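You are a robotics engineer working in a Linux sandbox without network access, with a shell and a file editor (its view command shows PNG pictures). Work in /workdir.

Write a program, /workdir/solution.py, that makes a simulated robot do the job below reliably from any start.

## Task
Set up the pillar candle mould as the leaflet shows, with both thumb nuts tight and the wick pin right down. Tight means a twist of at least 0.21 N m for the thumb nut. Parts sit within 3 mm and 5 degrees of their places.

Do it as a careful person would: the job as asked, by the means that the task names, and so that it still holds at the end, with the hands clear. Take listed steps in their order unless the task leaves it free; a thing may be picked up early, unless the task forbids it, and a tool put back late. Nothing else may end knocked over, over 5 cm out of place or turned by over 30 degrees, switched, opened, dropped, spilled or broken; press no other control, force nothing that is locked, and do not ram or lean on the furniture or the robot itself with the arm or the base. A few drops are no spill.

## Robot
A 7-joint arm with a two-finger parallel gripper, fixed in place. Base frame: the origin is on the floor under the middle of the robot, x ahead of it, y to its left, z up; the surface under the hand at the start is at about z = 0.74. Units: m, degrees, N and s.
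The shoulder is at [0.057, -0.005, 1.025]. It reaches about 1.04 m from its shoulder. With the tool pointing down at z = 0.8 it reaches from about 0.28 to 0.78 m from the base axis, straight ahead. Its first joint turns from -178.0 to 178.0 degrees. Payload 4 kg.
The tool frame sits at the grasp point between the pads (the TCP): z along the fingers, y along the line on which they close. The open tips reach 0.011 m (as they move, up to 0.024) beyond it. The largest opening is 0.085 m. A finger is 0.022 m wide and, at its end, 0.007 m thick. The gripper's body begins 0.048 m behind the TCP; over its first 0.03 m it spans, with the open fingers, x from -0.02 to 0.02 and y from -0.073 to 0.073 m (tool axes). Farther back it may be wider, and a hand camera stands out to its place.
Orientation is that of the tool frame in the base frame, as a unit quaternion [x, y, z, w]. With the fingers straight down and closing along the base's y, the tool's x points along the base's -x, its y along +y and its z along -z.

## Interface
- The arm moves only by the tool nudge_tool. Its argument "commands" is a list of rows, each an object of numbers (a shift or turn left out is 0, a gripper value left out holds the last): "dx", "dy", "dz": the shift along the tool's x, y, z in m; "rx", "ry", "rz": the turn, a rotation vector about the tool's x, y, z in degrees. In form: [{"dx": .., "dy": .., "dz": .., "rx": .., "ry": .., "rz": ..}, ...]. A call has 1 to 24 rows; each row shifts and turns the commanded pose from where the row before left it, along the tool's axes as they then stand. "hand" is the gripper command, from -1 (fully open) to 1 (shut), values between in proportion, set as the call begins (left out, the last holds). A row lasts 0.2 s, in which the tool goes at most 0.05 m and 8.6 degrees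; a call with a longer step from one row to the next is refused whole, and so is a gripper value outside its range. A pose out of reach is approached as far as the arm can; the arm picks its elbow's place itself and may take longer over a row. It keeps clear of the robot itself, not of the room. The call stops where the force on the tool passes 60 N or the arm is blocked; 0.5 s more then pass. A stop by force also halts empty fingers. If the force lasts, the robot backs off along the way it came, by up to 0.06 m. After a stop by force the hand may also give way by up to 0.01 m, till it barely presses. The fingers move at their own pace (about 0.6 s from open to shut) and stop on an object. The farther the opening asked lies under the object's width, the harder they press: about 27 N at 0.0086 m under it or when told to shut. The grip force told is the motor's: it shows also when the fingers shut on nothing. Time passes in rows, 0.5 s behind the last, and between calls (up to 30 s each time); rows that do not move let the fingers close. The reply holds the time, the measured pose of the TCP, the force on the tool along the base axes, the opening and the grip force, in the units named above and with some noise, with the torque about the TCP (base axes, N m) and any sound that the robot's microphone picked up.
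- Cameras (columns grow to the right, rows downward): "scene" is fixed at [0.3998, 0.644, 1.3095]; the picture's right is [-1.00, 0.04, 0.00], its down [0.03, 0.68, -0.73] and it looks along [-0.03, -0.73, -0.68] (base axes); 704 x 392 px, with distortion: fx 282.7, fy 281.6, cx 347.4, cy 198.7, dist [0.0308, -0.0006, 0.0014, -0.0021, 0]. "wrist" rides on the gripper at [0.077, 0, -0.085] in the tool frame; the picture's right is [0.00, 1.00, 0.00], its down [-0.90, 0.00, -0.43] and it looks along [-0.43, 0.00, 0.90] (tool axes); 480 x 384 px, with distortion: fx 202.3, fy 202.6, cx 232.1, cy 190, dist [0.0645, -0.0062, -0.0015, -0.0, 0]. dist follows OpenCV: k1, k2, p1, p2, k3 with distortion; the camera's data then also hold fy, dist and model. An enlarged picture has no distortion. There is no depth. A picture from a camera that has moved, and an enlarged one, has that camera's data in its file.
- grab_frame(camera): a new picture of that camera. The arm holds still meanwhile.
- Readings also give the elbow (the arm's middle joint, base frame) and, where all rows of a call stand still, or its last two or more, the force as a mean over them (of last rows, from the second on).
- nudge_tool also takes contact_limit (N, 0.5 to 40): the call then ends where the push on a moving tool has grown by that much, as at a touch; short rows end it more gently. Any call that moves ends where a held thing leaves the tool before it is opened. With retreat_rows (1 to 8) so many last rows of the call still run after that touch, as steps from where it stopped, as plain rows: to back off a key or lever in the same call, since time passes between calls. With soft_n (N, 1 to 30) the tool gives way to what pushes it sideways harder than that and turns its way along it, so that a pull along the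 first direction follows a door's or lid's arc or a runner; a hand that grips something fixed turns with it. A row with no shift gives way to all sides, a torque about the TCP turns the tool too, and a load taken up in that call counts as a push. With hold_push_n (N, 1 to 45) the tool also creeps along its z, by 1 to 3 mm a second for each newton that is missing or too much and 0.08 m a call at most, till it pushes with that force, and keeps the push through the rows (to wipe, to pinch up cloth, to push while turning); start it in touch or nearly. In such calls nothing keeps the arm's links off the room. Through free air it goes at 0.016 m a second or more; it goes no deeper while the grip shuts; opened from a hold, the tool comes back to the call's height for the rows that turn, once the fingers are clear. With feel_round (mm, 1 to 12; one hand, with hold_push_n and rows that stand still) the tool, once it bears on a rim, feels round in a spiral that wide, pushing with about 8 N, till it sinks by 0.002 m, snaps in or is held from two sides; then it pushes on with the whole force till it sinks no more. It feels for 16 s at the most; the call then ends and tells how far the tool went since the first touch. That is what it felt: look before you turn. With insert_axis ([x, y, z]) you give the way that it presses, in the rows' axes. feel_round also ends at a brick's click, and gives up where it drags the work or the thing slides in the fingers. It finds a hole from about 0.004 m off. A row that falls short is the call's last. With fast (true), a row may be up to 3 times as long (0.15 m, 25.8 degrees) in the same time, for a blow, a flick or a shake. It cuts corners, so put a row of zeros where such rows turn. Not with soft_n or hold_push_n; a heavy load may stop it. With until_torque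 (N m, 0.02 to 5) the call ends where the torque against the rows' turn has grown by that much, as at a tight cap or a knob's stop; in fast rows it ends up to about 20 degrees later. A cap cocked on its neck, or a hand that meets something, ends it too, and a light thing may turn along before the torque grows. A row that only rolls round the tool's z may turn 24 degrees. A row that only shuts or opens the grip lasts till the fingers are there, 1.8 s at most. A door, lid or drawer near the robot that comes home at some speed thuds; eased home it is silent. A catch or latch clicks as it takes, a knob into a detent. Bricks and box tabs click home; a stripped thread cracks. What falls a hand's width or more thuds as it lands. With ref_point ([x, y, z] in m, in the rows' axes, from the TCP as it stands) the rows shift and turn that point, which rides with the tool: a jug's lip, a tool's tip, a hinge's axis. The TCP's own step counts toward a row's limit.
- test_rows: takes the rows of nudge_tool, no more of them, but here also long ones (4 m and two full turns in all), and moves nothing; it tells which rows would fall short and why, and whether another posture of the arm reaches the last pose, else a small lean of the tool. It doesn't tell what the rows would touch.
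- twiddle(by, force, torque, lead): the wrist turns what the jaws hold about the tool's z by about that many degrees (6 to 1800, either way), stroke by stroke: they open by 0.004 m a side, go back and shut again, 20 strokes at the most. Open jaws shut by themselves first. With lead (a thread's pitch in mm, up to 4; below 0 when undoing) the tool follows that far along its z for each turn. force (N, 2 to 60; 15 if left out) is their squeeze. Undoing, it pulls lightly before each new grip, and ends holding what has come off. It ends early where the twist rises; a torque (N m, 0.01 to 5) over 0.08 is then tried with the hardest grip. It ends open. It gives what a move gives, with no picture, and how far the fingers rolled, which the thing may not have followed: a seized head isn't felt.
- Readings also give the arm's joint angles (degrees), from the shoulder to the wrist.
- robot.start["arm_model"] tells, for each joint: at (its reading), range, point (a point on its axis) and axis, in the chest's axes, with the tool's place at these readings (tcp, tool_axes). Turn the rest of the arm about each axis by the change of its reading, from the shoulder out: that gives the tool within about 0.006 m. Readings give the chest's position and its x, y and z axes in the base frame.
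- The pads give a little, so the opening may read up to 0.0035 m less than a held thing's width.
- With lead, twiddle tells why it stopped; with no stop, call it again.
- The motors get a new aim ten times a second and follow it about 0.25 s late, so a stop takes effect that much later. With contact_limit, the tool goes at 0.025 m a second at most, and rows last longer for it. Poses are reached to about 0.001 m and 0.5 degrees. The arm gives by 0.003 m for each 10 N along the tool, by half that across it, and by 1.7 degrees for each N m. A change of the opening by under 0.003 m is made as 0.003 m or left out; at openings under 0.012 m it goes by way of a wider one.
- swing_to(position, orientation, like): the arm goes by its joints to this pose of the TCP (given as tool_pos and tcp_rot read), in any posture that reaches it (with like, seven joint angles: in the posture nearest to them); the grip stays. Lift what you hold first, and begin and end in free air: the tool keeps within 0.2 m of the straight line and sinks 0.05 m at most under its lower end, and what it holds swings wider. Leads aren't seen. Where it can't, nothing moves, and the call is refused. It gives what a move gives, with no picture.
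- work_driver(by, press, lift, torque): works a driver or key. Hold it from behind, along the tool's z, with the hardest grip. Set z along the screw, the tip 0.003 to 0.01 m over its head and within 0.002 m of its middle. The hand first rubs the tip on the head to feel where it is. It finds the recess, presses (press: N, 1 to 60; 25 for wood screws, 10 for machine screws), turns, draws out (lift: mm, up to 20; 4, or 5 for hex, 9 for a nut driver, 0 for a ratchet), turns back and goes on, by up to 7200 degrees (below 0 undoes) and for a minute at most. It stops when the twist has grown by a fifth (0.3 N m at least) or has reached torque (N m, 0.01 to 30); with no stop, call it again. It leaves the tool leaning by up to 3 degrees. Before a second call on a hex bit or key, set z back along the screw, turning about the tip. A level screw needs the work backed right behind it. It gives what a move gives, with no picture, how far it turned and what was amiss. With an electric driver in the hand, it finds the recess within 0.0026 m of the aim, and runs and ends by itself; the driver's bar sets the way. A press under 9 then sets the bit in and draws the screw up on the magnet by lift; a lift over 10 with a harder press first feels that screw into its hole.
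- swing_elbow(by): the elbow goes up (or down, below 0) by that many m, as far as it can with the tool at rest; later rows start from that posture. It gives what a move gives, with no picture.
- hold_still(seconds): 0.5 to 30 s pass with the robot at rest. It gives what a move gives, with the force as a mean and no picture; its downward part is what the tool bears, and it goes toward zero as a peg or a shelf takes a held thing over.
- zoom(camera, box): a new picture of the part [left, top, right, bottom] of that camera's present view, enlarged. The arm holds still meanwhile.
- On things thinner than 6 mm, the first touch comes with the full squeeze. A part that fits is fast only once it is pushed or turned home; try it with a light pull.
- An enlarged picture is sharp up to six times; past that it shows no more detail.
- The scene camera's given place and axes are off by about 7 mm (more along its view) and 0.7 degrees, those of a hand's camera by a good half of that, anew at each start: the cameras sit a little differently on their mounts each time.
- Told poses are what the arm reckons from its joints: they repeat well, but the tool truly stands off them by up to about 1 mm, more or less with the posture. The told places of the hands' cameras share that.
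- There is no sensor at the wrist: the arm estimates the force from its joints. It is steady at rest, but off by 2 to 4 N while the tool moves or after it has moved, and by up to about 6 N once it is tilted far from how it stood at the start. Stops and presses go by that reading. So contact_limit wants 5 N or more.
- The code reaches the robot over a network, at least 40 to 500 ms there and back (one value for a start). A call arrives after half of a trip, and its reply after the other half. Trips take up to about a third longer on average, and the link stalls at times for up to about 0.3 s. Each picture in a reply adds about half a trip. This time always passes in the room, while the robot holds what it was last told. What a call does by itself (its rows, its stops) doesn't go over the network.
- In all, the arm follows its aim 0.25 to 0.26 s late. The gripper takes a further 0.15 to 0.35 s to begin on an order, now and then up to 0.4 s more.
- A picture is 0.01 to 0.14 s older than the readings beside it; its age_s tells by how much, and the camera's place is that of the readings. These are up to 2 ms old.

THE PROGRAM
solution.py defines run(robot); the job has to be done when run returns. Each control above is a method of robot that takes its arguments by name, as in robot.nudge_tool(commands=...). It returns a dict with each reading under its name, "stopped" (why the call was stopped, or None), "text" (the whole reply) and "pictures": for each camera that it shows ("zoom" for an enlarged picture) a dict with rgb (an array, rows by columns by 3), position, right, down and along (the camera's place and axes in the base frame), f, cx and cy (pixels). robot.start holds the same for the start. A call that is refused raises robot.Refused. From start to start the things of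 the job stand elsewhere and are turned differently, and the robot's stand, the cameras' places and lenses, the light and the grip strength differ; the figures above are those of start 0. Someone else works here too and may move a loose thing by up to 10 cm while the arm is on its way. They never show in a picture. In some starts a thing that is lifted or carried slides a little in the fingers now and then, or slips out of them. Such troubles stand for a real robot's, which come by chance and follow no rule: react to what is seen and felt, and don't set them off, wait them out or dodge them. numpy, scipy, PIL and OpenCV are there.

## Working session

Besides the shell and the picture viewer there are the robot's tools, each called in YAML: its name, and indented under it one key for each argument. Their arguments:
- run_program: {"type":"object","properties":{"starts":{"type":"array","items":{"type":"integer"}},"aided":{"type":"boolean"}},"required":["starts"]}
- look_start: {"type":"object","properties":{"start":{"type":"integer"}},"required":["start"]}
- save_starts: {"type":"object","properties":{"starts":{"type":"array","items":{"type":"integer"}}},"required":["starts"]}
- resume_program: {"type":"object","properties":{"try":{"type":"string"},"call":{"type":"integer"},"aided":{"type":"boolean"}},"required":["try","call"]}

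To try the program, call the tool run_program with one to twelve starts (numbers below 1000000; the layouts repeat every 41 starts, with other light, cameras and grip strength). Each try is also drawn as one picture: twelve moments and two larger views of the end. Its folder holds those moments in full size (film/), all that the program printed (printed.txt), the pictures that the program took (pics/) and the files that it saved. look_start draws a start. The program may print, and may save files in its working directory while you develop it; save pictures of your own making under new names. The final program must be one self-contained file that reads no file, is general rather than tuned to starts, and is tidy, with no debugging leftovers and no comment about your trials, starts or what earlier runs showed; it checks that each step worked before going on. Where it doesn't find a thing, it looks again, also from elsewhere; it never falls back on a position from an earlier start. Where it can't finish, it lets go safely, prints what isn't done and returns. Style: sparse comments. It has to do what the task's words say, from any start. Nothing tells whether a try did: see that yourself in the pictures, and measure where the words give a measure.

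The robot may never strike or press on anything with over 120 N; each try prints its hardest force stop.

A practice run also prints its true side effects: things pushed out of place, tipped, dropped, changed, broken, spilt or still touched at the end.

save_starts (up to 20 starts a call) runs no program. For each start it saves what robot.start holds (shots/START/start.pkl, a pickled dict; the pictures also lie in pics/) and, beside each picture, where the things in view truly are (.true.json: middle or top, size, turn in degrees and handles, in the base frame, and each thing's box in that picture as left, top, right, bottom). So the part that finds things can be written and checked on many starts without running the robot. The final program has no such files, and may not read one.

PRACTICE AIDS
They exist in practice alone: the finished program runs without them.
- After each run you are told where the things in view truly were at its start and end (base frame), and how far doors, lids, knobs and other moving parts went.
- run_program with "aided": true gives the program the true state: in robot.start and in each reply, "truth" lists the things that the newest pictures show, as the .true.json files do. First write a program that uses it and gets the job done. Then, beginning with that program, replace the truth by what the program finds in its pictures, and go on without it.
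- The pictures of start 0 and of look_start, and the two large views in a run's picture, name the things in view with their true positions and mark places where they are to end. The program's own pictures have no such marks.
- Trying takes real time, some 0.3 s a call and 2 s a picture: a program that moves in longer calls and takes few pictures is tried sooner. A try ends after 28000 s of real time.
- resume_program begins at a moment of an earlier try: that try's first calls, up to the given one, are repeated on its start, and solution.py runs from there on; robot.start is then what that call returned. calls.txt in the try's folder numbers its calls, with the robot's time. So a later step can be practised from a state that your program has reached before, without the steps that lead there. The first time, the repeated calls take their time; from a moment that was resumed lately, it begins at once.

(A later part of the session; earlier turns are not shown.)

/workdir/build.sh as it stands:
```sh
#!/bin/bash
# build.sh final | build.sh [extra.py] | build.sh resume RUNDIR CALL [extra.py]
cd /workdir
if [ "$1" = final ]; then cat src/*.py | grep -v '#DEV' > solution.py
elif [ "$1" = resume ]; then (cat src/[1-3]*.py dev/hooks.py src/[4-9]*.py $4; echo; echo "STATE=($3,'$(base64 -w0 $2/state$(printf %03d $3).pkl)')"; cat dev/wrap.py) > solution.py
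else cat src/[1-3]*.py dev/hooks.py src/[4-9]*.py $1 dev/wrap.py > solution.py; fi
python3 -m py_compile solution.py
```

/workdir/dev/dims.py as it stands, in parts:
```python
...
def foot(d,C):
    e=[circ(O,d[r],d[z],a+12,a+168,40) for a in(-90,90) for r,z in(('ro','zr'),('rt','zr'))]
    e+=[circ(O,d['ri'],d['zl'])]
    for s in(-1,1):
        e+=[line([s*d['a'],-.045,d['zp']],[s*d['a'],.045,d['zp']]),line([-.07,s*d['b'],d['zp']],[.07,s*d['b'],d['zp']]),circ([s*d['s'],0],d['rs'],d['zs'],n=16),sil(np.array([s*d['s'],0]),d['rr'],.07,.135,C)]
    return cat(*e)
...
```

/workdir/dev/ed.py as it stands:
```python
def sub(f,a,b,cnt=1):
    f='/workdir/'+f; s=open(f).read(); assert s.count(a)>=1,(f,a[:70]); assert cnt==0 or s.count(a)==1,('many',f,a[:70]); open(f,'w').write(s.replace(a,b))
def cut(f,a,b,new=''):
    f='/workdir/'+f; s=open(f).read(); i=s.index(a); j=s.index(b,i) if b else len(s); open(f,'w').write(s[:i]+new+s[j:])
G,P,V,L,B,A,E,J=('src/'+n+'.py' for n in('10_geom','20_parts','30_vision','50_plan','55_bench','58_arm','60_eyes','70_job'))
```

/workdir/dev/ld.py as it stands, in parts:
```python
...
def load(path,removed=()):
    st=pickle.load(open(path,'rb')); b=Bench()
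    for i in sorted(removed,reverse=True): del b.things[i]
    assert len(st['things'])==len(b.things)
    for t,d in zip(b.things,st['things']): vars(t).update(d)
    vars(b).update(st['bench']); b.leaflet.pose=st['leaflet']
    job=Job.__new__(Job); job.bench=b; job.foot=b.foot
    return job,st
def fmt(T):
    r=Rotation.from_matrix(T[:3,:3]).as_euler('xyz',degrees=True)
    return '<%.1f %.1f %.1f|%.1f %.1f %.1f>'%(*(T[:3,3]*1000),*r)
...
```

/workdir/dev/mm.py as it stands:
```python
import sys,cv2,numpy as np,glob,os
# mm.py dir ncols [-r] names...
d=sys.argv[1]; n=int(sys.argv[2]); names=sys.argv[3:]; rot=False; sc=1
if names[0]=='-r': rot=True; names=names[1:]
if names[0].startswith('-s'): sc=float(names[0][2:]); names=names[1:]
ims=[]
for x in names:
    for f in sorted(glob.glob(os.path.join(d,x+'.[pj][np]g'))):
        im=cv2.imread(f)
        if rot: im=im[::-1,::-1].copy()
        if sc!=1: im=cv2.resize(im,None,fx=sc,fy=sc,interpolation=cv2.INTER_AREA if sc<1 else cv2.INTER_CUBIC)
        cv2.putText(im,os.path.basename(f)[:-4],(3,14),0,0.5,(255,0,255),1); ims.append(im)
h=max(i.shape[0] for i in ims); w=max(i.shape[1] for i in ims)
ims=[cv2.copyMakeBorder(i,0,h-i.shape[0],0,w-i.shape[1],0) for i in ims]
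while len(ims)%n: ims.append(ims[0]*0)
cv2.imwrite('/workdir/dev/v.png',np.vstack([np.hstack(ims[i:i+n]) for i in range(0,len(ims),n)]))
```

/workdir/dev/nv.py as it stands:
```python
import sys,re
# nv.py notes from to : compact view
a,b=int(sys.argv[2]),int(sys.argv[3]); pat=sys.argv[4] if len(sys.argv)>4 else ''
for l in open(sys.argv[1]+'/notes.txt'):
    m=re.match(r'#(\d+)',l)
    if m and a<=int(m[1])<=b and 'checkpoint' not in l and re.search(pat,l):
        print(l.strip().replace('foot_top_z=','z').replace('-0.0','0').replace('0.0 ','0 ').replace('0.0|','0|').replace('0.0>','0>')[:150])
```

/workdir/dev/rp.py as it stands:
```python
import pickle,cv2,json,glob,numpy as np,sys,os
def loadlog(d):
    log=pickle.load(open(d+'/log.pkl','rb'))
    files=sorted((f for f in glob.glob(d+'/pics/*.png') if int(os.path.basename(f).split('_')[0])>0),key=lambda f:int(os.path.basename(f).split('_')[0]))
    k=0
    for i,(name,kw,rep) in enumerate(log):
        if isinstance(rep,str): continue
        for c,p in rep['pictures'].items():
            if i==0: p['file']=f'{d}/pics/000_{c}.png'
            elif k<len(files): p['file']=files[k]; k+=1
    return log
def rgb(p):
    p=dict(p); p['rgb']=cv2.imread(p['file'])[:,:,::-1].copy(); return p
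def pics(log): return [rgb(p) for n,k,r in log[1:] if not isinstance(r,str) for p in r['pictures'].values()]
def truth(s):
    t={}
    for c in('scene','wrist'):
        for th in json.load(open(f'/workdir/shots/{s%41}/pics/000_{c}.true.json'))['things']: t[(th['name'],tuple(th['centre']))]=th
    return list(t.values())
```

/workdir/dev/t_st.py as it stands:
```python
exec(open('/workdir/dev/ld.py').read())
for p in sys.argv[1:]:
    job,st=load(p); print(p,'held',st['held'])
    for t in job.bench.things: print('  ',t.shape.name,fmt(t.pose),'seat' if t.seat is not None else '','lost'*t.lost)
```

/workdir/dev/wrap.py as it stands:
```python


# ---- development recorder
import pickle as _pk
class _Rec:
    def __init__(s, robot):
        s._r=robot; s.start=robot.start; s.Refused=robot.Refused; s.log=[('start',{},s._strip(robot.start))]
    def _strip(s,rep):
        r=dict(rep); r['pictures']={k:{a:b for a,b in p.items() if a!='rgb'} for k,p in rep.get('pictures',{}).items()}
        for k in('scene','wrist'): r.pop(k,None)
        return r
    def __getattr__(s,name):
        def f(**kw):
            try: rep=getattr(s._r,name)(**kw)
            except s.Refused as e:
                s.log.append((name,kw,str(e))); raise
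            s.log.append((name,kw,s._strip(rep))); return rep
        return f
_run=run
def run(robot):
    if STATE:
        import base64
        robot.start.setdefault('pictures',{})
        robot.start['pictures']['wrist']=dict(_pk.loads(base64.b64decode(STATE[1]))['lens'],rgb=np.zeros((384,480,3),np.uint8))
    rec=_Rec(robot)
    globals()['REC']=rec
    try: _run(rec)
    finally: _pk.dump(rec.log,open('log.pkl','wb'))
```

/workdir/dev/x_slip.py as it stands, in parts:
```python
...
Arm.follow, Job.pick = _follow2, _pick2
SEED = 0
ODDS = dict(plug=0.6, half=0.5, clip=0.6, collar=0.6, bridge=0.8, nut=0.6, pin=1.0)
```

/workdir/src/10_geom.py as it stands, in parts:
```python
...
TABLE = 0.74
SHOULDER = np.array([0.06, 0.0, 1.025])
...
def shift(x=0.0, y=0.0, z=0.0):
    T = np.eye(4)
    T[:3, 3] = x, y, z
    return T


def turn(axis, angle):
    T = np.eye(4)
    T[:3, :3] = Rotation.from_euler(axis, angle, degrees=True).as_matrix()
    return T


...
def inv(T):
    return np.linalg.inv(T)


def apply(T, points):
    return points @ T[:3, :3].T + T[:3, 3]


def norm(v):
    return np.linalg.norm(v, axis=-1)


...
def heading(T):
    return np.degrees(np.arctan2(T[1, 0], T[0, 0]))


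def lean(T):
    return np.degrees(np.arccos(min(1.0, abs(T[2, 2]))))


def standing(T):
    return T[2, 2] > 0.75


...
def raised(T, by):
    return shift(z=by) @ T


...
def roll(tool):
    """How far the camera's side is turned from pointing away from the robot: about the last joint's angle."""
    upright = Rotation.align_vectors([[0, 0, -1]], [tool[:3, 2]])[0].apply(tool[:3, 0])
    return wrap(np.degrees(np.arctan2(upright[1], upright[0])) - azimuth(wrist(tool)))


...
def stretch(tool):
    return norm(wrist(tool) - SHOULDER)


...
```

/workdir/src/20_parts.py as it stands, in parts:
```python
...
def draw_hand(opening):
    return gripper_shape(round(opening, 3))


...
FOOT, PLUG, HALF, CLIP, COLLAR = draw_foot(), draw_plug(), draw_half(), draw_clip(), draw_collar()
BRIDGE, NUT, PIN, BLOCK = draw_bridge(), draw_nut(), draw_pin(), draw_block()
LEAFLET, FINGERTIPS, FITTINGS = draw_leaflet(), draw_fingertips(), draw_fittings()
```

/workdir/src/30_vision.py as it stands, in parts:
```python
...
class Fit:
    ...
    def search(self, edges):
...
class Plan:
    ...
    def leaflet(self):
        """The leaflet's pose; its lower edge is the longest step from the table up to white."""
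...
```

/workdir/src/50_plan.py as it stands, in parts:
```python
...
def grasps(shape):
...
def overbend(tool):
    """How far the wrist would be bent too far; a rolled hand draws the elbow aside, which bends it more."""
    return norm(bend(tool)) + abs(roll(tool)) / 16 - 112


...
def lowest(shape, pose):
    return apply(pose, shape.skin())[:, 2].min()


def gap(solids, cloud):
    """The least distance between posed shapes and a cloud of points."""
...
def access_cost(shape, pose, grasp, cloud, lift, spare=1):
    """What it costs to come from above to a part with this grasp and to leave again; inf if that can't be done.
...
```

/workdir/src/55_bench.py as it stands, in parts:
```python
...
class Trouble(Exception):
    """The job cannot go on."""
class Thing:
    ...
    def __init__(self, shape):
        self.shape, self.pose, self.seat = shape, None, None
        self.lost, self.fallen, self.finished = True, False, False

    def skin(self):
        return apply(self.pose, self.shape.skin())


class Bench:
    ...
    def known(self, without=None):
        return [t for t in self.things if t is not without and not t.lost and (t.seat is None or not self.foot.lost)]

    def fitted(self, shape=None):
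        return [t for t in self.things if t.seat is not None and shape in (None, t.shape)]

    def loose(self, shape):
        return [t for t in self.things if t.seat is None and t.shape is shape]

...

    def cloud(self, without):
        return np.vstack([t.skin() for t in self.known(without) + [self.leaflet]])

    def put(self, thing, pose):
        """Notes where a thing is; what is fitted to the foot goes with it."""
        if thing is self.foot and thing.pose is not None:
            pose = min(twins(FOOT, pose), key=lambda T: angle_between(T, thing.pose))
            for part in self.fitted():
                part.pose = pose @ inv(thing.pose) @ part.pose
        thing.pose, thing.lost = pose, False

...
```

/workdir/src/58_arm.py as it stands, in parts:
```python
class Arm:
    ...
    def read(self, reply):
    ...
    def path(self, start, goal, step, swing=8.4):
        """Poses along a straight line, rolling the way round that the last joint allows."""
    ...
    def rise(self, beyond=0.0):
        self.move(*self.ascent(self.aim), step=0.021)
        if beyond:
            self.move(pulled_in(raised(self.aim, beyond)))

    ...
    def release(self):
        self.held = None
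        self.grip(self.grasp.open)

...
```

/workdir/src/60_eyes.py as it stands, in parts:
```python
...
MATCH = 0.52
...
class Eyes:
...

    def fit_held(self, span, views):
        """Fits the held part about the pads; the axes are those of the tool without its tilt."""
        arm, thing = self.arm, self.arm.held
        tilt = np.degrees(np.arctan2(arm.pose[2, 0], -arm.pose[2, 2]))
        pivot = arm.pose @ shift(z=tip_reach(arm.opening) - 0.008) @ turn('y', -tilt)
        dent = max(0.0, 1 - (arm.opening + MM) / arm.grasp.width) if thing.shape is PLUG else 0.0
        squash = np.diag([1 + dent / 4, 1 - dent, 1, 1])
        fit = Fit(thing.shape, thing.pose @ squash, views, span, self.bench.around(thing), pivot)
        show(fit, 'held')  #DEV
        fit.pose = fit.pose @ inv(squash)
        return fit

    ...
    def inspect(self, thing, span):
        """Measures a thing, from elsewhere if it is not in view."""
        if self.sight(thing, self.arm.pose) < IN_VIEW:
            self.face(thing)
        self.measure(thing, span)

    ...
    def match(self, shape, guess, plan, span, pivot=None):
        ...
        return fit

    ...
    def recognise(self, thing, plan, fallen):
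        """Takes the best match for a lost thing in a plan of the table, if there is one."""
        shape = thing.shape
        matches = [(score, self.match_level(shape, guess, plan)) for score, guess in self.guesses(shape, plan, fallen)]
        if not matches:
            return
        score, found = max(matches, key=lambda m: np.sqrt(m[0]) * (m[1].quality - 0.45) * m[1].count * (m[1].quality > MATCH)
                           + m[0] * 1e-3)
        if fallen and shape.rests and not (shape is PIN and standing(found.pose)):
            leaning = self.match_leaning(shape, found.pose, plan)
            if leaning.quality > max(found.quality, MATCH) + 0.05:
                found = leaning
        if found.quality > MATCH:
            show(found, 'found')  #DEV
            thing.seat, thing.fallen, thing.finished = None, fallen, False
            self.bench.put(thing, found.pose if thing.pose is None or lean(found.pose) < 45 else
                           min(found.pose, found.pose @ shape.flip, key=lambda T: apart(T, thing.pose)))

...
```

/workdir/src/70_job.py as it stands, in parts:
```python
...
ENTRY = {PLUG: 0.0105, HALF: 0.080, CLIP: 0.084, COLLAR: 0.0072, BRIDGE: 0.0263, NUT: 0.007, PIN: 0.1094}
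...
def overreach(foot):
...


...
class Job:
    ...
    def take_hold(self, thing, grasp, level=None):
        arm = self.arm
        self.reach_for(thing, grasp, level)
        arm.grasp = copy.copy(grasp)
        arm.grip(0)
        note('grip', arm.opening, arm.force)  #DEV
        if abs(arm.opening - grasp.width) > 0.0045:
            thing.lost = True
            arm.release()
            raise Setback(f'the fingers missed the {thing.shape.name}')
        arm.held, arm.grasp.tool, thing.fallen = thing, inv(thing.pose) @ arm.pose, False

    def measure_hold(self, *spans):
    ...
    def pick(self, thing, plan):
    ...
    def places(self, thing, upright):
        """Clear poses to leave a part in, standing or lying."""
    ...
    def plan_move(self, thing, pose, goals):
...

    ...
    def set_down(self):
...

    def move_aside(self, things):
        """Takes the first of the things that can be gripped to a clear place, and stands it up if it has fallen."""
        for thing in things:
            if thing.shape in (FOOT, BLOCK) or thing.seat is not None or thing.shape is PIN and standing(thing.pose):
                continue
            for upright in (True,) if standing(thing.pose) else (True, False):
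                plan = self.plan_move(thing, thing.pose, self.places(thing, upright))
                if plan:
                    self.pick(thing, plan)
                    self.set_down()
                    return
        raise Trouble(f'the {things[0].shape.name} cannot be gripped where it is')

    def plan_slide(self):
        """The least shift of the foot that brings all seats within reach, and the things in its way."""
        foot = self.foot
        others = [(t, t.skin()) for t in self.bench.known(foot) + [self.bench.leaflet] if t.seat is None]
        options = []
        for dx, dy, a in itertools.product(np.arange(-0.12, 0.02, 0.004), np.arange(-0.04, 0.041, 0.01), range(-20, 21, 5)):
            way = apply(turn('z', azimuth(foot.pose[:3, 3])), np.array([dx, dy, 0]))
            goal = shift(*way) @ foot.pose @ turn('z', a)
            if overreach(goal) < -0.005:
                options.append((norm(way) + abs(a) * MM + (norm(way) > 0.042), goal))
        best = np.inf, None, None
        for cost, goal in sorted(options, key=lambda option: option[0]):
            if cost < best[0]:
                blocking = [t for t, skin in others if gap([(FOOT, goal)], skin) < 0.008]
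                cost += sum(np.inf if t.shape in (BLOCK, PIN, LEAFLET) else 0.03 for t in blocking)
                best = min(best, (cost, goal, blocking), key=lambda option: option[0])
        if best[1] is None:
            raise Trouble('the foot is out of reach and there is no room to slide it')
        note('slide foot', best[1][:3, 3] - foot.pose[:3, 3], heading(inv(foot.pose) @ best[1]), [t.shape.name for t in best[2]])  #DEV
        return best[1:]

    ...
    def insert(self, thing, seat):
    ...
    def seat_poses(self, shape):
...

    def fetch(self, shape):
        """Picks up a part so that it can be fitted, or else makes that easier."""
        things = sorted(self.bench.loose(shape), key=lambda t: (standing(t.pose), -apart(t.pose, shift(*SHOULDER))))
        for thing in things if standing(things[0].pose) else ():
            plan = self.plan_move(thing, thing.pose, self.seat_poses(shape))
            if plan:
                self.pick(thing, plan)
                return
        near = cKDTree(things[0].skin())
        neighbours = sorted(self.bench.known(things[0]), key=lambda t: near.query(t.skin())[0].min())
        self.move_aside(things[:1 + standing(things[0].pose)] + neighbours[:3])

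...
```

View /workdir/runs/020_start12/film.png

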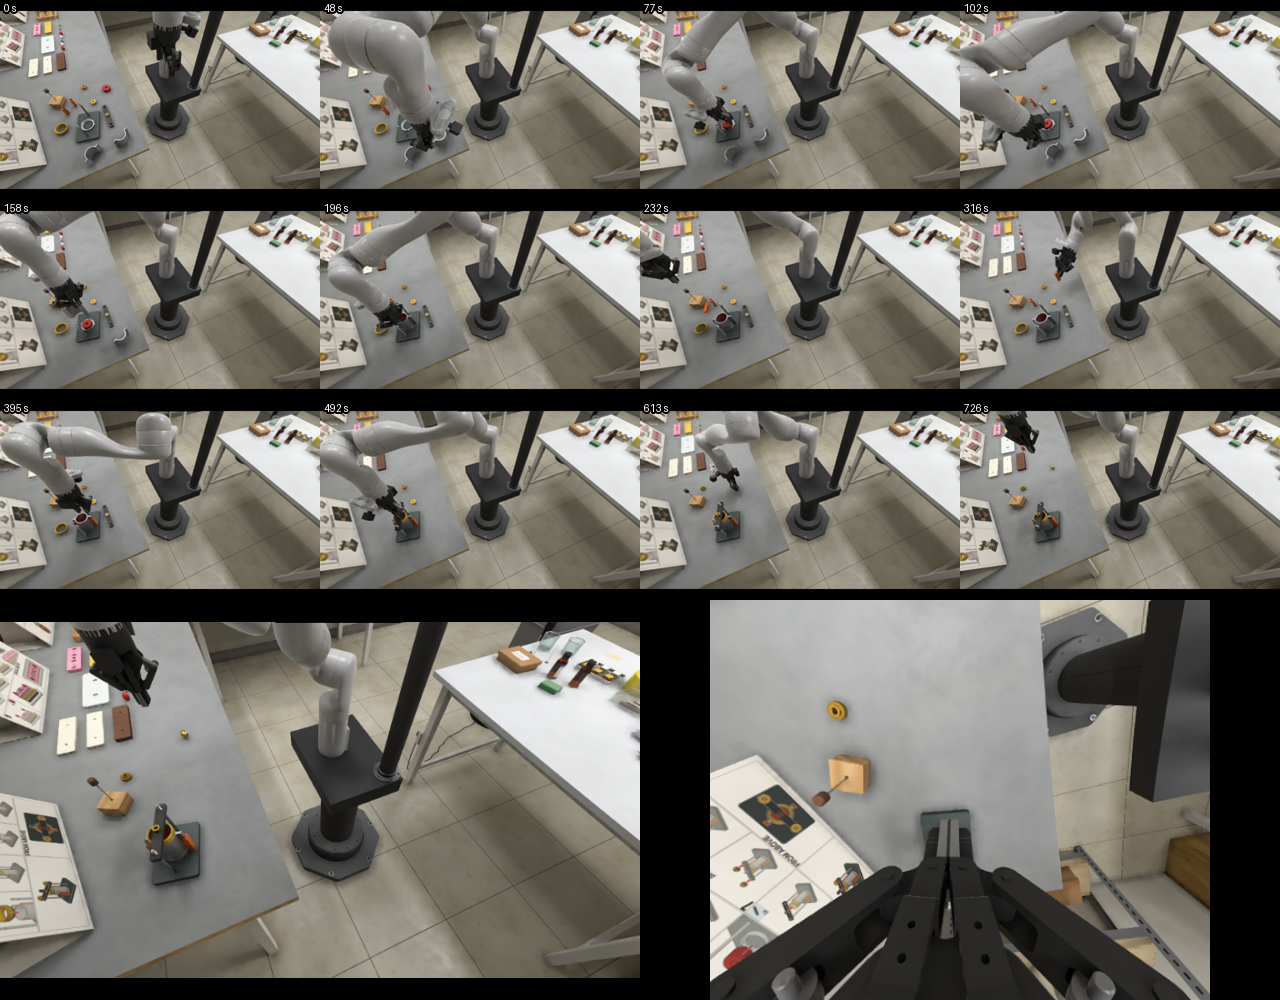

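```bash
cd /workdir && for r in runs/019_start{1,6,10,11,13} runs/020_start{8,12,14,15}; do grep -B1 -h pressed $r/notes.txt | grep -v '^--' | sed 's/stopped stopped in //; s/: the force on the tool//' | cut -c1-60 | tr '\n' ';'; echo; done; python3 dev/nv.py runs/020_start12 325 325 match | cut -c1-100; cp runs/020_start12/o128.jpg dev/v1.jpg; python3 - <<'EOF'
import cv2
im=cv2.imread('/workdir/runs/020_start12/o128.jpg'); print(im.shape)
cv2.imwrite('/workdir/dev/v.png',cv2.resize(im,None,fx=0.7,fy=0.7))
EOF
cat > dev/t_why2.py <<'EOF'
exec(open('/workdir/dev/ld.py').read())
job,st=load('runs/020_start8/state1019.pkl'); b=job.bench
t=b.loose(CLIP)[0]; print(fmt(b.foot.pose),fmt(b.leaflet.pose),[fmt(inv(b.foot.pose)@h.pose) for h in b.fitted(HALF)],overreach(b.foot.pose))
goal=job.seat_poses(CLIP)[0]; print(norm(goal[:2,3]-SHOULDER[:2]))
for g in grasps(CLIP):
    tool=goal@g.tool; lift=ENTRY[CLIP]+0.003
    if abs(roll(tool))>120 or lean(tool)>16: continue
    hands=[draw_hand(o) for o in (g.width,g.open)]
    rooms={o.shape.name+str(i):round(1000*min(gap([(h,tool)],o.skin()) for h in hands+[FITTINGS]),1) for i,o in enumerate(b.known(t)+[b.leaflet])}
    print(round(g.cost,1),round(lean(tool)),round(stretch(raised(tool,lift)),4),round(roll(tool)),round(overbend(tool)),{k:v for k,v in rooms.items() if v<8},access_cost(CLIP,goal,g,b.cloud(t),lift))
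EOF
python3 dev/t_why2.py 2>/dev/null | sed 's/np.float64//g'
```

```text
#50 row 24 changed by as much  [-0.5 0.6 2.8];#50 pressed -0.931 [-0.5 0.6 2.8];#304 == checkpoint;#309 pressed -0.831 [-5.3 -0.1 26.2];
#61 == checkpoint;#65 pressed -1.33 [-2.9 -3.7 22.1];#339 == checkpoint;#343 pressed -0.931 [-5.9 -3.9 21.6];
#58 == checkpoint;#62 pressed -2.23 [-3.3 -2.2 22.7];#379 == checkpoint;#384 pressed -1.44 [-3.1 -0.6 18.8];
#49 row 23 changed by as much  [-1.7 0.4 4.2];#49 pressed -0.631 [-1.7 0.4 4.2];#307 row 22 changed by as much  [0.4 0.5 1.1];#307 pressed -0.531 [0.4 0.5 1.1];
#49 row 24 changed by as much  [1.6 0.4 5.5];#49 pressed 0.969 [1.6 0.4 5.5];#51 pressed -1.03 [-3.4 -1.8 23.4];#388 == checkpoint;#392 pressed -0.631 [-0.1 -3.1 19.4];
#116 == checkpoint;#121 pressed -1.73 [-4.8 -0.6 20.1];
#45 == checkpoint;#50 pressed -1.83 [-6.3 -3.2 25.1];
#49 row 19 passed its limit at [0.2 1.2 1.3];#49 pressed -0.831 [0.2 1.2 1.3];
#65 row 22 changed by as much  [-2.7 -1.7 4.6];#65 pressed -0.831 [-2.7 -1.7 4.6];#629 row 23 changed by as much  [-3.3 -1.0 1.7];#629 pressed -0.831 [-3.3 -1.0 1.7];
#325 match nut 0.598 672 <704.2 -128.5 740|0 0 0>
#325 match nut 0.353 555 <712.2 -127.5 754.6|-169.9 90 0>
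#325 match nut 0.677 924 <704.3 -127.9 757.0|180 0 180>
#325 match nut 0.689 906 <705.0 -128.0 754.9|-175.1 3.2 179.2>
#325 match nut 0.685 906 <704.3 -128.0 756.4|-173.0 9.9 179.8>
#325 match nut 0.682 904 <704.3 -128.1 756.5|-174.3 10.2 177.5>
#325 match nut 0.685 911 <704.5 -128.4 755.6|-177.3 9.6 178.7>
#325 match nut 0.734 910 <705.4 -128.4 754.0|-179.0 0.9 -179.0>
#325 match nut 0.723 910 <705.2 -128.1 754.4|-176.8 1.4 -179.1>
#325 match nut 0.704 912 <704.9 -128.3 754.4|-175.0 8.1 -178.6>
#325 match nut 0.729 915 <705.6 -128.6 752.8|-178.7 2.0 -179.0>
(384, 1920, 3)
<696.8 207.6 740.8|-1.2 -0.9 83.4> <843.8 100.0 740.0|0.0 30.0 -6.0> ['<1.8 -1.8 19.9|0.0 -0.0 1.6>', '<1.3 -1.3 20.0|0.0 -0.1 177.3>'] -0.001956353435556002
0.706043646564444
0.0 2 0.7263 -23 -31 {'half9': (0.8), 'half10': (2.2)} inf
4.0 2 0.7313 -23 -29 {'half9': (1.0), 'half10': (3.2)} inf
1.2 9 0.7764 -21 -5 {'half9': (1.0), 'half10': (3.2)} inf
5.2 9 0.7819 -21 -4 {'half9': (1.0), 'half10': (3.2)} inf
1.2 11 0.6755 -25 -53 {'foot0': (6.8), 'half9': (-2.4), 'half10': (-1.9)} inf
5.2 11 0.68 -25 -52 {'half9': (1.0), 'half10': (1.8)} inf
0.6 4 0.7516 -22 -13 {'half9': (1.0), 'half10': (3.2)} inf
4.6 4 0.7569 -22 -9 {'half9': (1.0), 'half10': (3.2)} inf
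0.6 6 0.701 -24 -43 {'half9': (-1.2), 'half10': (0.3)} inf
4.6 6 0.7058 -24 -42 {'half9': (1.0), 'half10': (3.2)} inf
1.9 14 0.8005 -20 -1 {'half9': (1.0), 'half10': (3.2)} inf
5.9 14 0.8062 -20 0 {'half9': (1.0), 'half10': (3.2)} inf
```

```bash
cd /workdir && python3 - <<'EOF'
import sys; sys.path.insert(0,'dev')
from ed import *
sub(J,'''        arm.release()
        arm.rise()
        self.eyes.inspect(foot,''','''        arm.release()
        foot.pose = shift(*foot.pose[:2, 3], TABLE) @ turn('z', heading(foot.pose))
        arm.rise()
        self.eyes.inspect(foot,''')
sub(B,'''        return np.vstack([t.skin() for t in self.known(without) + [self.leaflet]])''','''        return np.vstack([t.skin() if t.seat is None else apply(self.foot.pose @ t.seat, t.shape.skin())
                          for t in self.known(without) + [self.leaflet]])''')
sub(B,"        thing.pose, thing.lost = pose, False","        thing.pose, thing.lost = raised(pose, max(0.0, TABLE - lowest(thing.shape, pose))), False")
sub(E,"if leaning.quality > max(found.quality, MATCH) + 0.05:","if leaning.quality > max(found.quality, MATCH) + 0.05 and abs(lean(leaning.pose) - lean(found.pose)) > 6:")
cut(J,"    def move_aside","    def plan_slide",'''    def move_aside(self, things):
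        """Takes the first of the things that can be gripped to a clear place, and stands it up if it has fallen."""
        for thing in things:
            if thing.shape in (FOOT, BLOCK) or thing.seat is not None or thing.shape is PIN and standing(thing.pose):
                continue
            for upright in (True,) if standing(thing.pose) else (True, False):
                plan = thing.moves < 8 and self.plan_move(thing, thing.pose, self.places(thing, upright))
                if plan:
                    thing.moves += 1
                    self.pick(thing, plan)
                    self.set_down()
                    return
        raise Trouble(f'the {things[0].shape.name} cannot be gripped where it is')

''')
sub(B,"self.lost, self.fallen, self.finished = True, False, False","self.lost, self.fallen, self.finished, self.moves = True, False, False, 0")
cut(J,"        near = cKDTree(things[0].skin())","    def fit_held",'''        self.move_aside(things[:1 + standing(things[0].pose)] + self.bench.neighbours(things[0]))

''')
sub(B,'''    def cloud(self''','''    def neighbours(self, thing):
        """The things that stand close enough to be in the hand's way, the closest first."""
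        tree = cKDTree(thing.skin()[:, :2])
        gaps = {t: tree.query(t.skin()[:, :2])[0].min() for t in self.known(thing)}
        return sorted((t for t in gaps if gaps[t] < (0.04 if t.skin()[:, 2].max() < TABLE + 0.03 else 0.1)), key=gaps.get)

    def cloud(self''')
EOF
cat > dev/t_x.py <<'EOF'
exec(open('/workdir/dev/ld.py').read())
def note(*a): print('  ',*a)
job,st=load('runs/020_start12/state367.pkl'); b=job.bench
t=b.things[4]; b.put(t,shift(0.7043,-0.1279,0.757)@turn('x',180)); print(fmt(t.pose),[o.shape.name for o in b.neighbours(t)])
for up in (True,False):
    t0=time.time(); p=job.plan_move(t,t.pose,job.places(t,up)); print(up,p and (fmt(p[1]@p[0].tool),fmt(p[2])),time.time()-t0)
EOF
python3 dev/t_x.py 2>/dev/null;  python3 dev/t_st.py runs/020_start12/state449.pkl 2>/dev/null | grep nut; python3 dev/nv.py runs/020_start15 0 700 'SETBACK|INJ|found|set down' | tail -32 | cut -c1-140
```

```text
<704.3 -127.9 757.0|180.0 0.0 0.0> ['block', 'pin']
   plan nut inf
True None 0.39162635803222656
   plan nut 5.625000000000002
False ('<697.5 -139.7 767.1|180.0 -45.0 60.0>', '<472.9 340.1 754.5|60.0 90.0 0.0>') 0.5200326442718506
   nut <499.7 -250.3 754.6|-88.4 64.9 -67.5>  
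   nut <705.6 -128.6 752.8|-178.7 2.0 -179.0>  
#25 o11 found half q0.73 n786 d <0.3 -0.1 0|0 0 1.3> err[0 -0.7 0.0] tilt=0 z[0.74, 0.82]
#25 o12 found half q0.74 n671 d <0.4 0.1 0|0 0 1.7> err[-1.0 -0.3 0.0] tilt=0 z[0.74, 0.82]
#30 SETBACK the plug is not where it was
#41 o18 found plug q0.91 n471 d <0.7 0.3 0|0 0 0> err[-0.4 1.1 0.0] tilt=0 z[0.74, 0.762]
#81 INJECTED half <536.8 227.2 898.0|-0.1 0 -83.9>
#81 SETBACK injected slip of the half
#92 o33 found half q0.82 n1086 d <0 0 -0.1|0 0.1 0> err[-0.1 2.0 2.9] tilt=106 z[0.74, 0.789]
#107 set down <0.3 -0.4 -0.5|-0.1 -0.2 0> [-0.1 -0.2 1.2]
#125 set down <-0.6 -0.2 0.3|-0.1 0.2 0.2> [-0.9 -1.7 0.8]
#215 INJECTED clip <578.3 64.0 897.7|0 0.1 -69.4>
#215 SETBACK injected slip of the clip
#226 o77 found clip q0.89 n533 d <0.2 0.4 -0.2|0 0 -1.6> err[0.4 0.7 0.0] tilt=90 z[0.74, 0.753]
#241 set down <-0.7 -0.2 0.9|0.1 0 0.2> [-0.4 -0.6 1.3]
#247 SETBACK the clip is not where it was
#258 o87 found clip q0.81 n450 d <0.9 0.2 0|0 0 7.5> err[-0.9 -0.4 0.0] tilt=0 z[0.74, 0.8]
#296 SETBACK the clip slipped out of the fingers
#307 o104 found clip q0.87 n634 d <0 -0.1 0.4|0.1 0.2 0> err[0.4 1.6 2.4] tilt=90 z[0.756, 0.774]
#323 set down <0 0.2 0.1|0.2 0.1 -0.1> [-2.0 -1.9 3.3]
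#342 set down <0 -0.6 0|0 0.1 0> [-1.3 -1.7 2.4]
#348 SETBACK the clip is not where it was
#359 o123 found clip q0.81 n604 d <0.1 0.1 0|0 0 -0.7> err[-1.2 -0.5 0.0] tilt=0 z[0.74, 0.8]
#423 SETBACK the bridge slipped out of the fingers
#434 o156 found bridge q0.86 n1927 d <-0.5 0 0|0 0 -1.0> err[0.9 0 0.0] tilt=0 z[0.74, 0.762]
#469 INJECTED nut <483.3 -42.2 861.1|0 -0.1 0>
#469 SETBACK injected slip of the nut
#480 o171 found nut q0.83 n1031 d <0.1 0.1 0|0.5 -1.0 3.9> err[0.9 1.3 4.3] tilt=0 z[0.74, 0.757]
#517 INJECTED nut <397.3 -30.3 861.1|0.1 -0.3 -0.1>
#517 SETBACK injected slip of the nut
#528 o191 found nut q0.86 n543 d <0.1 0 -0.2|0.2 -0.4 -0.5> err[0.9 1.6 -0.4] tilt=0 z[0.74, 0.757]
#589 INJECTED pin <578.6 -138.7 898.0|-1.0 -0.4 32.7>
#589 SETBACK injected slip of the pin
#602 o219 found pin q0.84 n747 d <-0.1 0 0|2.1 -0.6 0> err[0.9 0.4 0.5] tilt=3 z[0.746, 0.875]
```

```bash
cd /workdir && python3 dev/nv.py runs/020_start15 226 258 | grep -v 'match' | cut -c1-150; python3 dev/t_st.py runs/020_start15/state244.pkl runs/020_start15/state258.pkl 2>/dev/null | grep clip; python3 dev/mm.py runs/020_start15 4 o080.jpg o081.jpg o082.jpg o083.jpg
```

```text
#226 o77 found clip q0.89 n533 d <0.2 0.4 -0.2|0 0 -1.6> err[0.4 0.7 0.0] tilt=90 z[0.74, 0.753]
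#226 plan clip 8.18
#229 o78 see clip q0.83 n150 d <-0.6 -0.2 0|0 0 0.2> err[-0.2 0.5 0.0] tilt=90 z[0.74, 0.753]
#231 o79 see clip q0.73 n142 d <0.5 0.4 0|0 0 -0.3> err[0.3 0.9 0.0] tilt=90 z[0.74, 0.753]
#233 down [0.1 -0.6 0.6]mm [-2.6 -2.1 2.7]
#234 grip 0.018 [-2.1 -2.0 2.2]
#235 o80 held clip q0.67 n114 d <-0.3 -0.2 0|-0.8 -0.3 0.1> err[0 -1.0 0] tilt=90 z[0.74, 0.753]
#237 plan clip 3.17
#239 o81 held clip q0.81 n122 d <0 0.2 0.4|0 0 -0.5> err[0.3 -0.8 -0.8] tilt=0 z[0.773, 0.833]
#239 o82 held clip q0.81 n121 d <0.1 0.2 0.5|0 -0.1 -0.3> err[0.3 -0.8 -0.7] tilt=0 z[0.773, 0.833]
#241 stopped stopped in row 6: the force on the tool changed by as much a [-0.4 -0.6 1.3]
#241 set down <-0.7 -0.2 0.9|0.1 0 0.2> [-0.4 -0.6 1.3]
#244 plan clip 3.17
#247 o83 see clip q0.05 n112 d <2.4 -4.6 0|0 0 0.2> err[-41.7 -43.7 0.0] tilt=0 z[0.74, 0.8]
#247 o84 freer clip q0.02 n111 d <0.8 -0.6 0.1|0 0 0> err[-43.2 -39.6 0.1] tilt=0 z[0.74, 0.8]
#247 SETBACK the clip is not where it was
#249 o85 see clip q0.05 n112 d <3.1 -3.9 0|0 0 -0.9> err[-40.9 -43.0 0.0] tilt=0 z[0.74, 0.8]
#249 o86 freer clip q0.04 n112 d <0 -2.7 0.1|0 0 0> err[-44.0 -41.8 0.1] tilt=0 z[0.74, 0.8]
#258 o87 found clip q0.81 n450 d <0.9 0.2 0|0 0 7.5> err[-0.9 -0.4 0.0] tilt=0 z[0.74, 0.8]
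#258 plan clip 3.17
   clip <452.9 319.8 740.0|0.0 0.0 -90.0>  
   clip <553.1 116.8 740.0|0.0 0.0 -105.5>  
   clip <452.9 319.8 740.0|0.0 0.0 -90.0>  
   clip <578.4 64.8 740.0|0.0 0.0 -69.2>  Traceback (most recent call last):
  File "/workdir/dev/mm.py", line 13, in <module>
    h=max(i.shape[0] for i in ims); w=max(i.shape[1] for i in ims)
ValueError: max() iterable argument is empty
```

View /workdir/dev/v.png

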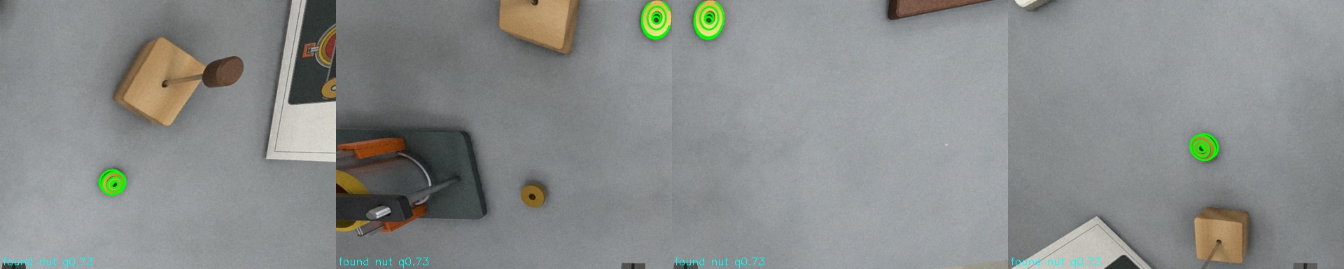

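```bash
cd /workdir && sed -i 's/^SEED = 0/SEED = 1/' dev/x_slip.py && ./build.sh dev/x_slip.py; cat > dev/sum.py <<'EOF'
import sys,re
for d in sys.argv[1:]:
    print('==',d)
    for l in open(d+'/notes.txt'):
        m=re.match(r'#(\d+)',l)
        if m and int(m[1])>26 and re.search('SETBACK|found|set down|passed|TROUBLE',l) and 'injected' not in l:
            print(re.sub(r' d <.*?>| o\d+|foot_top_z=| <.*','',l.strip())[:100])
EOF
```

```text
(no output)
```

run_program:
  starts: [8,16,18,19]
  aided: true

```text
start 8: the program crashed; ended at 490 s after 298 calls; force stops 0; side effects: pm clip0 is still touched; picture: runs/021_start8/film.png
truly, at the start (base frame, m): mould foot middle [0.731, 0.217, 0.81], turned -91.0 degrees; mould plug middle [0.542, -0.1, 0.751], turned -19.0 degrees; mould half middle [0.611, 0.276, 0.78], turned -105.0 degrees; mould clip middle [0.597, 0.027, 0.77], turned -121.0 degrees; mould half middle [0.711, 0.369, 0.78], turned -47.0 degrees; mould clip middle [0.574, -0.012, 0.77], turned -101.0 degrees; pouring collar middle [0.486, 0.304, 0.75], turned -143.0 degrees; mould bridge middle [0.557, 0.152, 0.751], turned -65.0 degrees; wick pin middle [0.68, -0.152, 0.81], turned -57.0 degrees; thumb nut middle [0.535, 0.035, 0.748], turned 53.0 degrees; thumb nut middle [0.739, 0.026, 0.748], turned -118.0 degrees; pin block middle [0.682, -0.153, 0.76], turned -57.0 degrees; brown wax layer middle [0.75, -0.4, 0.748], turned -90.0 degrees
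truly, at the end (base frame, m): mould foot middle [0.697, 0.207, 0.81], turned -96.0 degrees; mould half middle [0.699, 0.221, 0.8], turned 84.0 degrees; mould clip middle [0.559, -0.116, 0.801], turned 30.0 degrees; mould half middle [0.696, 0.193, 0.8], turned -96.0 degrees; mould clip middle [0.658, 0.211, 0.786], turned 82.0 degrees; pouring collar middle [0.486, 0.304, 0.75], turned -143.0 degrees; mould bridge middle [0.557, 0.152, 0.751], turned -65.0 degrees; wick pin middle [0.68, -0.152, 0.81], turned -57.0 degrees; thumb nut middle [0.535, 0.035, 0.748], turned 53.0 degrees; thumb nut middle [0.739, 0.026, 0.748], turned -118.0 degrees; pin block middle [0.682, -0.153, 0.76], turned -57.0 degrees; brown wax layer middle [0.75, -0.4, 0.748], turned -90.0 degrees; leaflet middle [0.936, 0.088, 0.873], turned -96.0 degrees; cream wax layer middle [0.835, -0.4, 0.746], turned -90.0 degrees
Trying again: injected slip of the clip.
Trying again: injected slip of the clip.
Trying again: the clip does not go into its seat.
Traceback (most recent call last):
  File "solution.py", line 1927, in run
    try: _run(rec)
         ~~~~^^^^^
  File "solution.py", line 1862, in run
    job.assemble()
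    ~~~~~~~~~~~~^^
  File "solution.py", line 1831, in assemble
    if not self.next_step():
           ~~~~~~~~~~~~~~^^
  File "solution.py", line 1804, in next_step
    return self.follow_leaflet()
           ~~~~~~~~~~~~~~~~~~~^^
  File "solution.py", line 1812, in follow_leaflet
    self.fit_held()
    ~~~~~~~~~~~~~^^
  File "solution.py", line 1687, in fit_held
    self.set_down()
    ~~~~~~~~~~~~~^^
  File "solution.py", line 1517, in set_down
    known = self.measure_hold()
  File "solution.py", line 1470, in measure_hold
    fits = [self.eyes.fit_held(span, views) for span in ((4, 3, 4, 3, 4, 20), (12, 1, 16, 0, 40, 0), (8, 3, 10, 10, 25, 12))]
            ~~~~~~~~~~~~~~~~~~^^^^^^^^^^^^^
  File "solution.py", line 1206, in fit_held
    fit = Fit(thing.shape, thing.pose @ squash, views, span, self.bench.around(thing), pivot)
  File "solution.py", line 594, in __init__
    scale, starts = self.search(edges)
                    ~~~~~~~~~~~^^^^^^^
  File "solution.py", line 618, in search
    found = sample(view.field(scale), (pixels + 0.5) / scale - 0.5)
  File "solution.py", line 490, in sample
    values = cv2.remap(image, flat, None, cv2.INTER_LINEAR, borderMode=cv2.BORDER_CONSTANT)
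cv2.error: OpenCV(4.12.0) /io/opencv/modules/imgproc/src/imgwarp.cpp:1713: error: (-215:Assertion failed) dst.cols < SHRT_MAX && dst.rows < SHRT_MAX && src.cols < SHRT_MAX && src.rows < SHRT_MAX in function 'remap'

start 16: the program ran to its end; ended at 604 s after 339 calls; force stops 0; side effects: none; picture: runs/021_start16/film.png
truly, at the start (base frame, m): mould foot middle [0.593, 0.121, 0.81], turned -13.0 degrees; mould plug middle [0.401, 0.05, 0.751], turned 65.0 degrees; mould half middle [0.72, -0.037, 0.78], turned 10.0 degrees; mould clip middle [0.62, -0.046, 0.77], turned -92.0 degrees; mould half middle [0.728, 0.238, 0.78], turned -164.0 degrees; mould clip middle [0.666, -0.013, 0.77], turned -107.0 degrees; pouring collar middle [0.59, 0.247, 0.75], turned -7.0 degrees; mould bridge middle [0.467, 0.092, 0.751], turned -96.0 degrees; wick pin middle [0.58, -0.165, 0.81], turned -115.0 degrees; thumb nut middle [0.411, -0.057, 0.748], turned 129.0 degrees; thumb nut middle [0.577, -0.011, 0.748], turned 27.0 degrees; pin block middle [0.58, -0.167, 0.76], turned -115.0 degrees
truly, at the end (base frame, m): mould foot middle [0.593, 0.121, 0.81], turned -13.0 degrees; mould half middle [0.607, 0.118, 0.8], turned -13.0 degrees; mould clip middle [0.584, 0.082, 0.786], turned 168.0 degrees; mould half middle [0.579, 0.124, 0.8], turned 167.0 degrees; mould clip middle [0.602, 0.16, 0.786], turned -12.0 degrees; pouring collar middle [0.593, 0.121, 0.843], turned 8.0 degrees; mould bridge middle [0.519, 0.086, 0.767], turned -102.0 degrees; wick pin middle [0.58, -0.165, 0.81], turned -115.0 degrees; thumb nut middle [0.411, -0.057, 0.748], turned 129.0 degrees; thumb nut middle [0.577, -0.011, 0.748], turned 27.0 degrees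; pin block middle [0.58, -0.167, 0.76], turned -115.0 degrees
Trying again: injected slip of the clip.
Trying again: injected slip of the clip.
Trying again: injected slip of the bridge.
Stopped: not found: bridge. Not done: nut, nut, pin, bridge.

start 18: the program ran to its end; ended at 873 s after 408 calls; force stops 0; side effects: none; picture: runs/021_start18/film.png
truly, at the start (base frame, m): mould foot middle [0.607, 0.153, 0.81], turned 92.0 degrees; mould plug middle [0.716, 0.061, 0.751], turned 52.0 degrees; mould half middle [0.683, 0.339, 0.78], turned -150.0 degrees; mould clip middle [0.59, 0.028, 0.77], turned -89.0 degrees; mould half middle [0.55, 0.317, 0.78], turned 24.0 degrees; mould clip middle [0.641, -0.057, 0.77], turned -93.0 degrees; pouring collar middle [0.406, 0.18, 0.75], turned 132.0 degrees; mould bridge middle [0.49, 0.207, 0.751], turned -91.0 degrees; wick pin middle [0.736, -0.081, 0.81], turned -59.0 degrees; thumb nut middle [0.414, -0.092, 0.748], turned 93.0 degrees; thumb nut middle [0.622, -0.108, 0.748], turned 149.0 degrees
truly, at the end (base frame, m): mould foot middle [0.607, 0.153, 0.81], turned 92.0 degrees; mould half middle [0.606, 0.168, 0.8], turned 92.0 degrees; mould half middle [0.607, 0.14, 0.8], turned -88.0 degrees; mould clip middle [0.567, 0.152, 0.786], turned 92.0 degrees; pouring collar middle [0.607, 0.154, 0.843], turned 166.0 degrees; mould bridge middle [0.505, 0.21, 0.751], turned -81.0 degrees; wick pin middle [0.736, -0.081, 0.81], turned -59.0 degrees; thumb nut middle [0.414, -0.092, 0.748], turned 93.0 degrees; thumb nut middle [0.622, -0.108, 0.748], turned 149.0 degrees
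Trying again: injected slip of the clip.
Trying again: injected slip of the clip.
Trying again: the clip is not where it was.
Trying again: injected slip of the bridge.
Stopped: not found: bridge. Not done: nut, nut, pin, bridge.

start 19: the program ran to its end; ended at 264 s after 188 calls; force stops 0; side effects: none; picture: runs/021_start19/film.png
truly, at the start (base frame, m): mould foot middle [0.636, 0.066, 0.81], turned 172.0 degrees; mould plug middle [0.48, 0.19, 0.751], turned -173.0 degrees; mould half middle [0.363, 0.215, 0.78], turned 23.0 degrees; mould clip middle [0.576, -0.027, 0.77], turned -59.0 degrees; mould half middle [0.549, 0.24, 0.78], turned 0.0 degrees; mould clip middle [0.625, -0.035, 0.77], turned -99.0 degrees; pouring collar middle [0.393, 0.326, 0.75], turned 9.0 degrees; mould bridge middle [0.432, 0.003, 0.751], turned -110.0 degrees; wick pin middle [0.682, -0.053, 0.81], turned -81.0 degrees; thumb nut middle [0.475, 0.127, 0.748], turned -78.0 degrees; thumb nut middle [0.509, -0.095, 0.748], turned 148.0 degrees; brown wax layer middle [0.65, -0.45, 0.748], turned -90.0 degrees; pin block middle [0.683, -0.054, 0.76], turned -81.0 degrees; cream wax layer middle [0.735, -0.45, 0.746], turned -90.0 degrees
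truly, at the end (base frame, m): mould foot middle [0.636, 0.066, 0.81], turned 172.0 degrees; mould plug middle [0.637, 0.066, 0.767], turned -138.0 degrees; mould half middle [0.622, 0.068, 0.8], turned 171.0 degrees; mould clip middle [0.576, -0.027, 0.77], turned -59.0 degrees; mould half middle [0.651, 0.064, 0.8], turned -8.0 degrees; mould clip middle [0.625, -0.035, 0.77], turned -98.0 degrees; pouring collar middle [0.393, 0.326, 0.75], turned 9.0 degrees; mould bridge middle [0.432, 0.003, 0.751], turned -110.0 degrees; wick pin middle [0.682, -0.053, 0.81], turned -81.0 degrees; thumb nut middle [0.475, 0.127, 0.748], turned -78.0 degrees; thumb nut middle [0.509, -0.095, 0.748], turned 148.0 degrees; pin block middle [0.683, -0.054, 0.76], turned -81.0 degrees; leaflet middle [0.863, 0.132, 0.873], turned -86.0 degrees
Trying again: the clip is not gripped as planned.
Trying again: the clip is not gripped as planned.
Trying again: the clip is not gripped as planned.
Trying again: the clip is not gripped as planned.
Trying again: the clip is not gripped as planned.
Trying again: the clip is not gripped as planned.
Stopped: the clip is not gripped as planned. Not done: collar, nut, nut, pin, clip, clip, bridge.
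```

```bash
cd /workdir; cat dev/mm.py; python3 dev/nv.py runs/021_start19 0 135 'clip|calib|grip|down' | grep -v match | cut -c1-140 | head -30
```

```text
import sys,cv2,numpy as np,glob,os
# mm.py dir ncols [-r] names...
d=sys.argv[1]; n=int(sys.argv[2]); names=sys.argv[3:]; rot=False; sc=1
if names[0]=='-r': rot=True; names=names[1:]
if names[0].startswith('-s'): sc=float(names[0][2:]); names=names[1:]
ims=[]
for x in names:
    for f in sorted(glob.glob(os.path.join(d,x+'.[pj][np]g'))):
        im=cv2.imread(f)
        if rot: im=im[::-1,::-1].copy()
        if sc!=1: im=cv2.resize(im,None,fx=sc,fy=sc,interpolation=cv2.INTER_AREA if sc<1 else cv2.INTER_CUBIC)
        cv2.putText(im,os.path.basename(f)[:-4],(3,14),0,0.5,(255,0,255),1); ims.append(im)
h=max(i.shape[0] for i in ims); w=max(i.shape[1] for i in ims)
ims=[cv2.copyMakeBorder(i,0,h-i.shape[0],0,w-i.shape[1],0) for i in ims]
while len(ims)%n: ims.append(ims[0]*0)
cv2.imwrite('/workdir/dev/v.png',np.vstack([np.hstack(ims[i:i+n]) for i in range(0,len(ims),n)]))
#4 calibration 0.968 <4.0 -2.4 1.7|0.4 0.3 0>
#25 o8 found clip q0.71 n454 d <-1.3 0.4 0|0 0 -3.6> err[-1.2 -0.9 0.0] tilt=0 z[0.74, 0.8]
#25 o9 found clip q0.73 n235 d <-0.9 0.2 0|0 0 0.4> err[-1.4 0.8 0.0] tilt=0 z[0.74, 0.8]
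#32 down [0.6 -0.4 0.3]mm [-0.8 0 -1.0]
#33 grip 0.0456 [-0.7 -1.0 -1.6]
#59 down [0.1 0.2 0.2]mm [-0.6 2.2 -1.2]
#60 grip 0.0055 [-1.0 2.5 -1.3]
#82 down [-0.1 -0.1 0.4]mm [-0.4 2.7 -1.2]
#83 grip 0.0055 [-0.6 2.3 -0.5]
#104 plan clip 2.96
#107 o44 see clip q0.86 n107 d <1.0 0.8 0|0 0 -1.8> err[-0.2 -0.1 0.0] tilt=0 z[0.74, 0.8]
#109 o45 see clip q0.75 n57 d <0.7 0.4 0|0 0 0.5> err[0.6 0.3 0.0] tilt=0 z[0.74, 0.8]
#111 down [0 -0.1 0.4]mm [0.1 -0.2 -0.5]
#112 grip 0.0181 [0.2 -0.1 -0.2]
#113 o46 held clip q0.00 n0 d <0 0 0|0 0 0> err[0.3 0.6 0.0] tilt=0 z[0.74, 0.8]
#113 o47 held clip q0.00 n0 d <0 0 0|0 0 0> err[0.3 0.6 0.0] tilt=0 z[0.74, 0.8]
#113 o48 held clip q0.00 n0 d <0 0 0|0 0 0> err[0.3 0.6 0.0] tilt=0 z[0.74, 0.8]
#113 o49 held clip q0.00 n0 d <0 0 0|0 0 0> err[0.3 0.6 0.0] tilt=0 z[0.74, 0.8]
#114 SETBACK the clip is not gripped as planned
#116 o50 see clip q0.80 n110 d <-0.8 -0.7 0|0 0 -0.1> err[-0.2 -0.4 0.0] tilt=0 z[0.74, 0.8]
#116 plan clip 2.96
#119 o51 see clip q0.86 n108 d <0.4 0 0|0 0 0.2> err[0.2 -0.4 0.0] tilt=0 z[0.74, 0.8]
#121 o52 see clip q0.73 n57 d <0 0.7 0|0 0 0.2> err[0.2 0.3 0.0] tilt=0 z[0.74, 0.8]
#123 down [-0.2 -0.2 0.8]mm [0.2 1.8 -0.6]
#124 grip 0.0181 [0.1 1.8 -0.5]
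#125 o53 held clip q0.00 n0 d <0 0 0|0 0 0> err[0.3 0.2 0.0] tilt=0 z[0.74, 0.8]
#125 o54 held clip q0.00 n0 d <0 0 0|0 0 0> err[0.3 0.2 0.0] tilt=0 z[0.74, 0.8]
#125 o55 held clip q0.00 n0 d <0 0 0|0 0 0> err[0.3 0.2 0.0] tilt=0 z[0.74, 0.8]
#125 o56 held clip q0.00 n0 d <0 0 0|0 0 0> err[0.3 0.2 0.0] tilt=0 z[0.74, 0.8]
#126 SETBACK the clip is not gripped as planned
```

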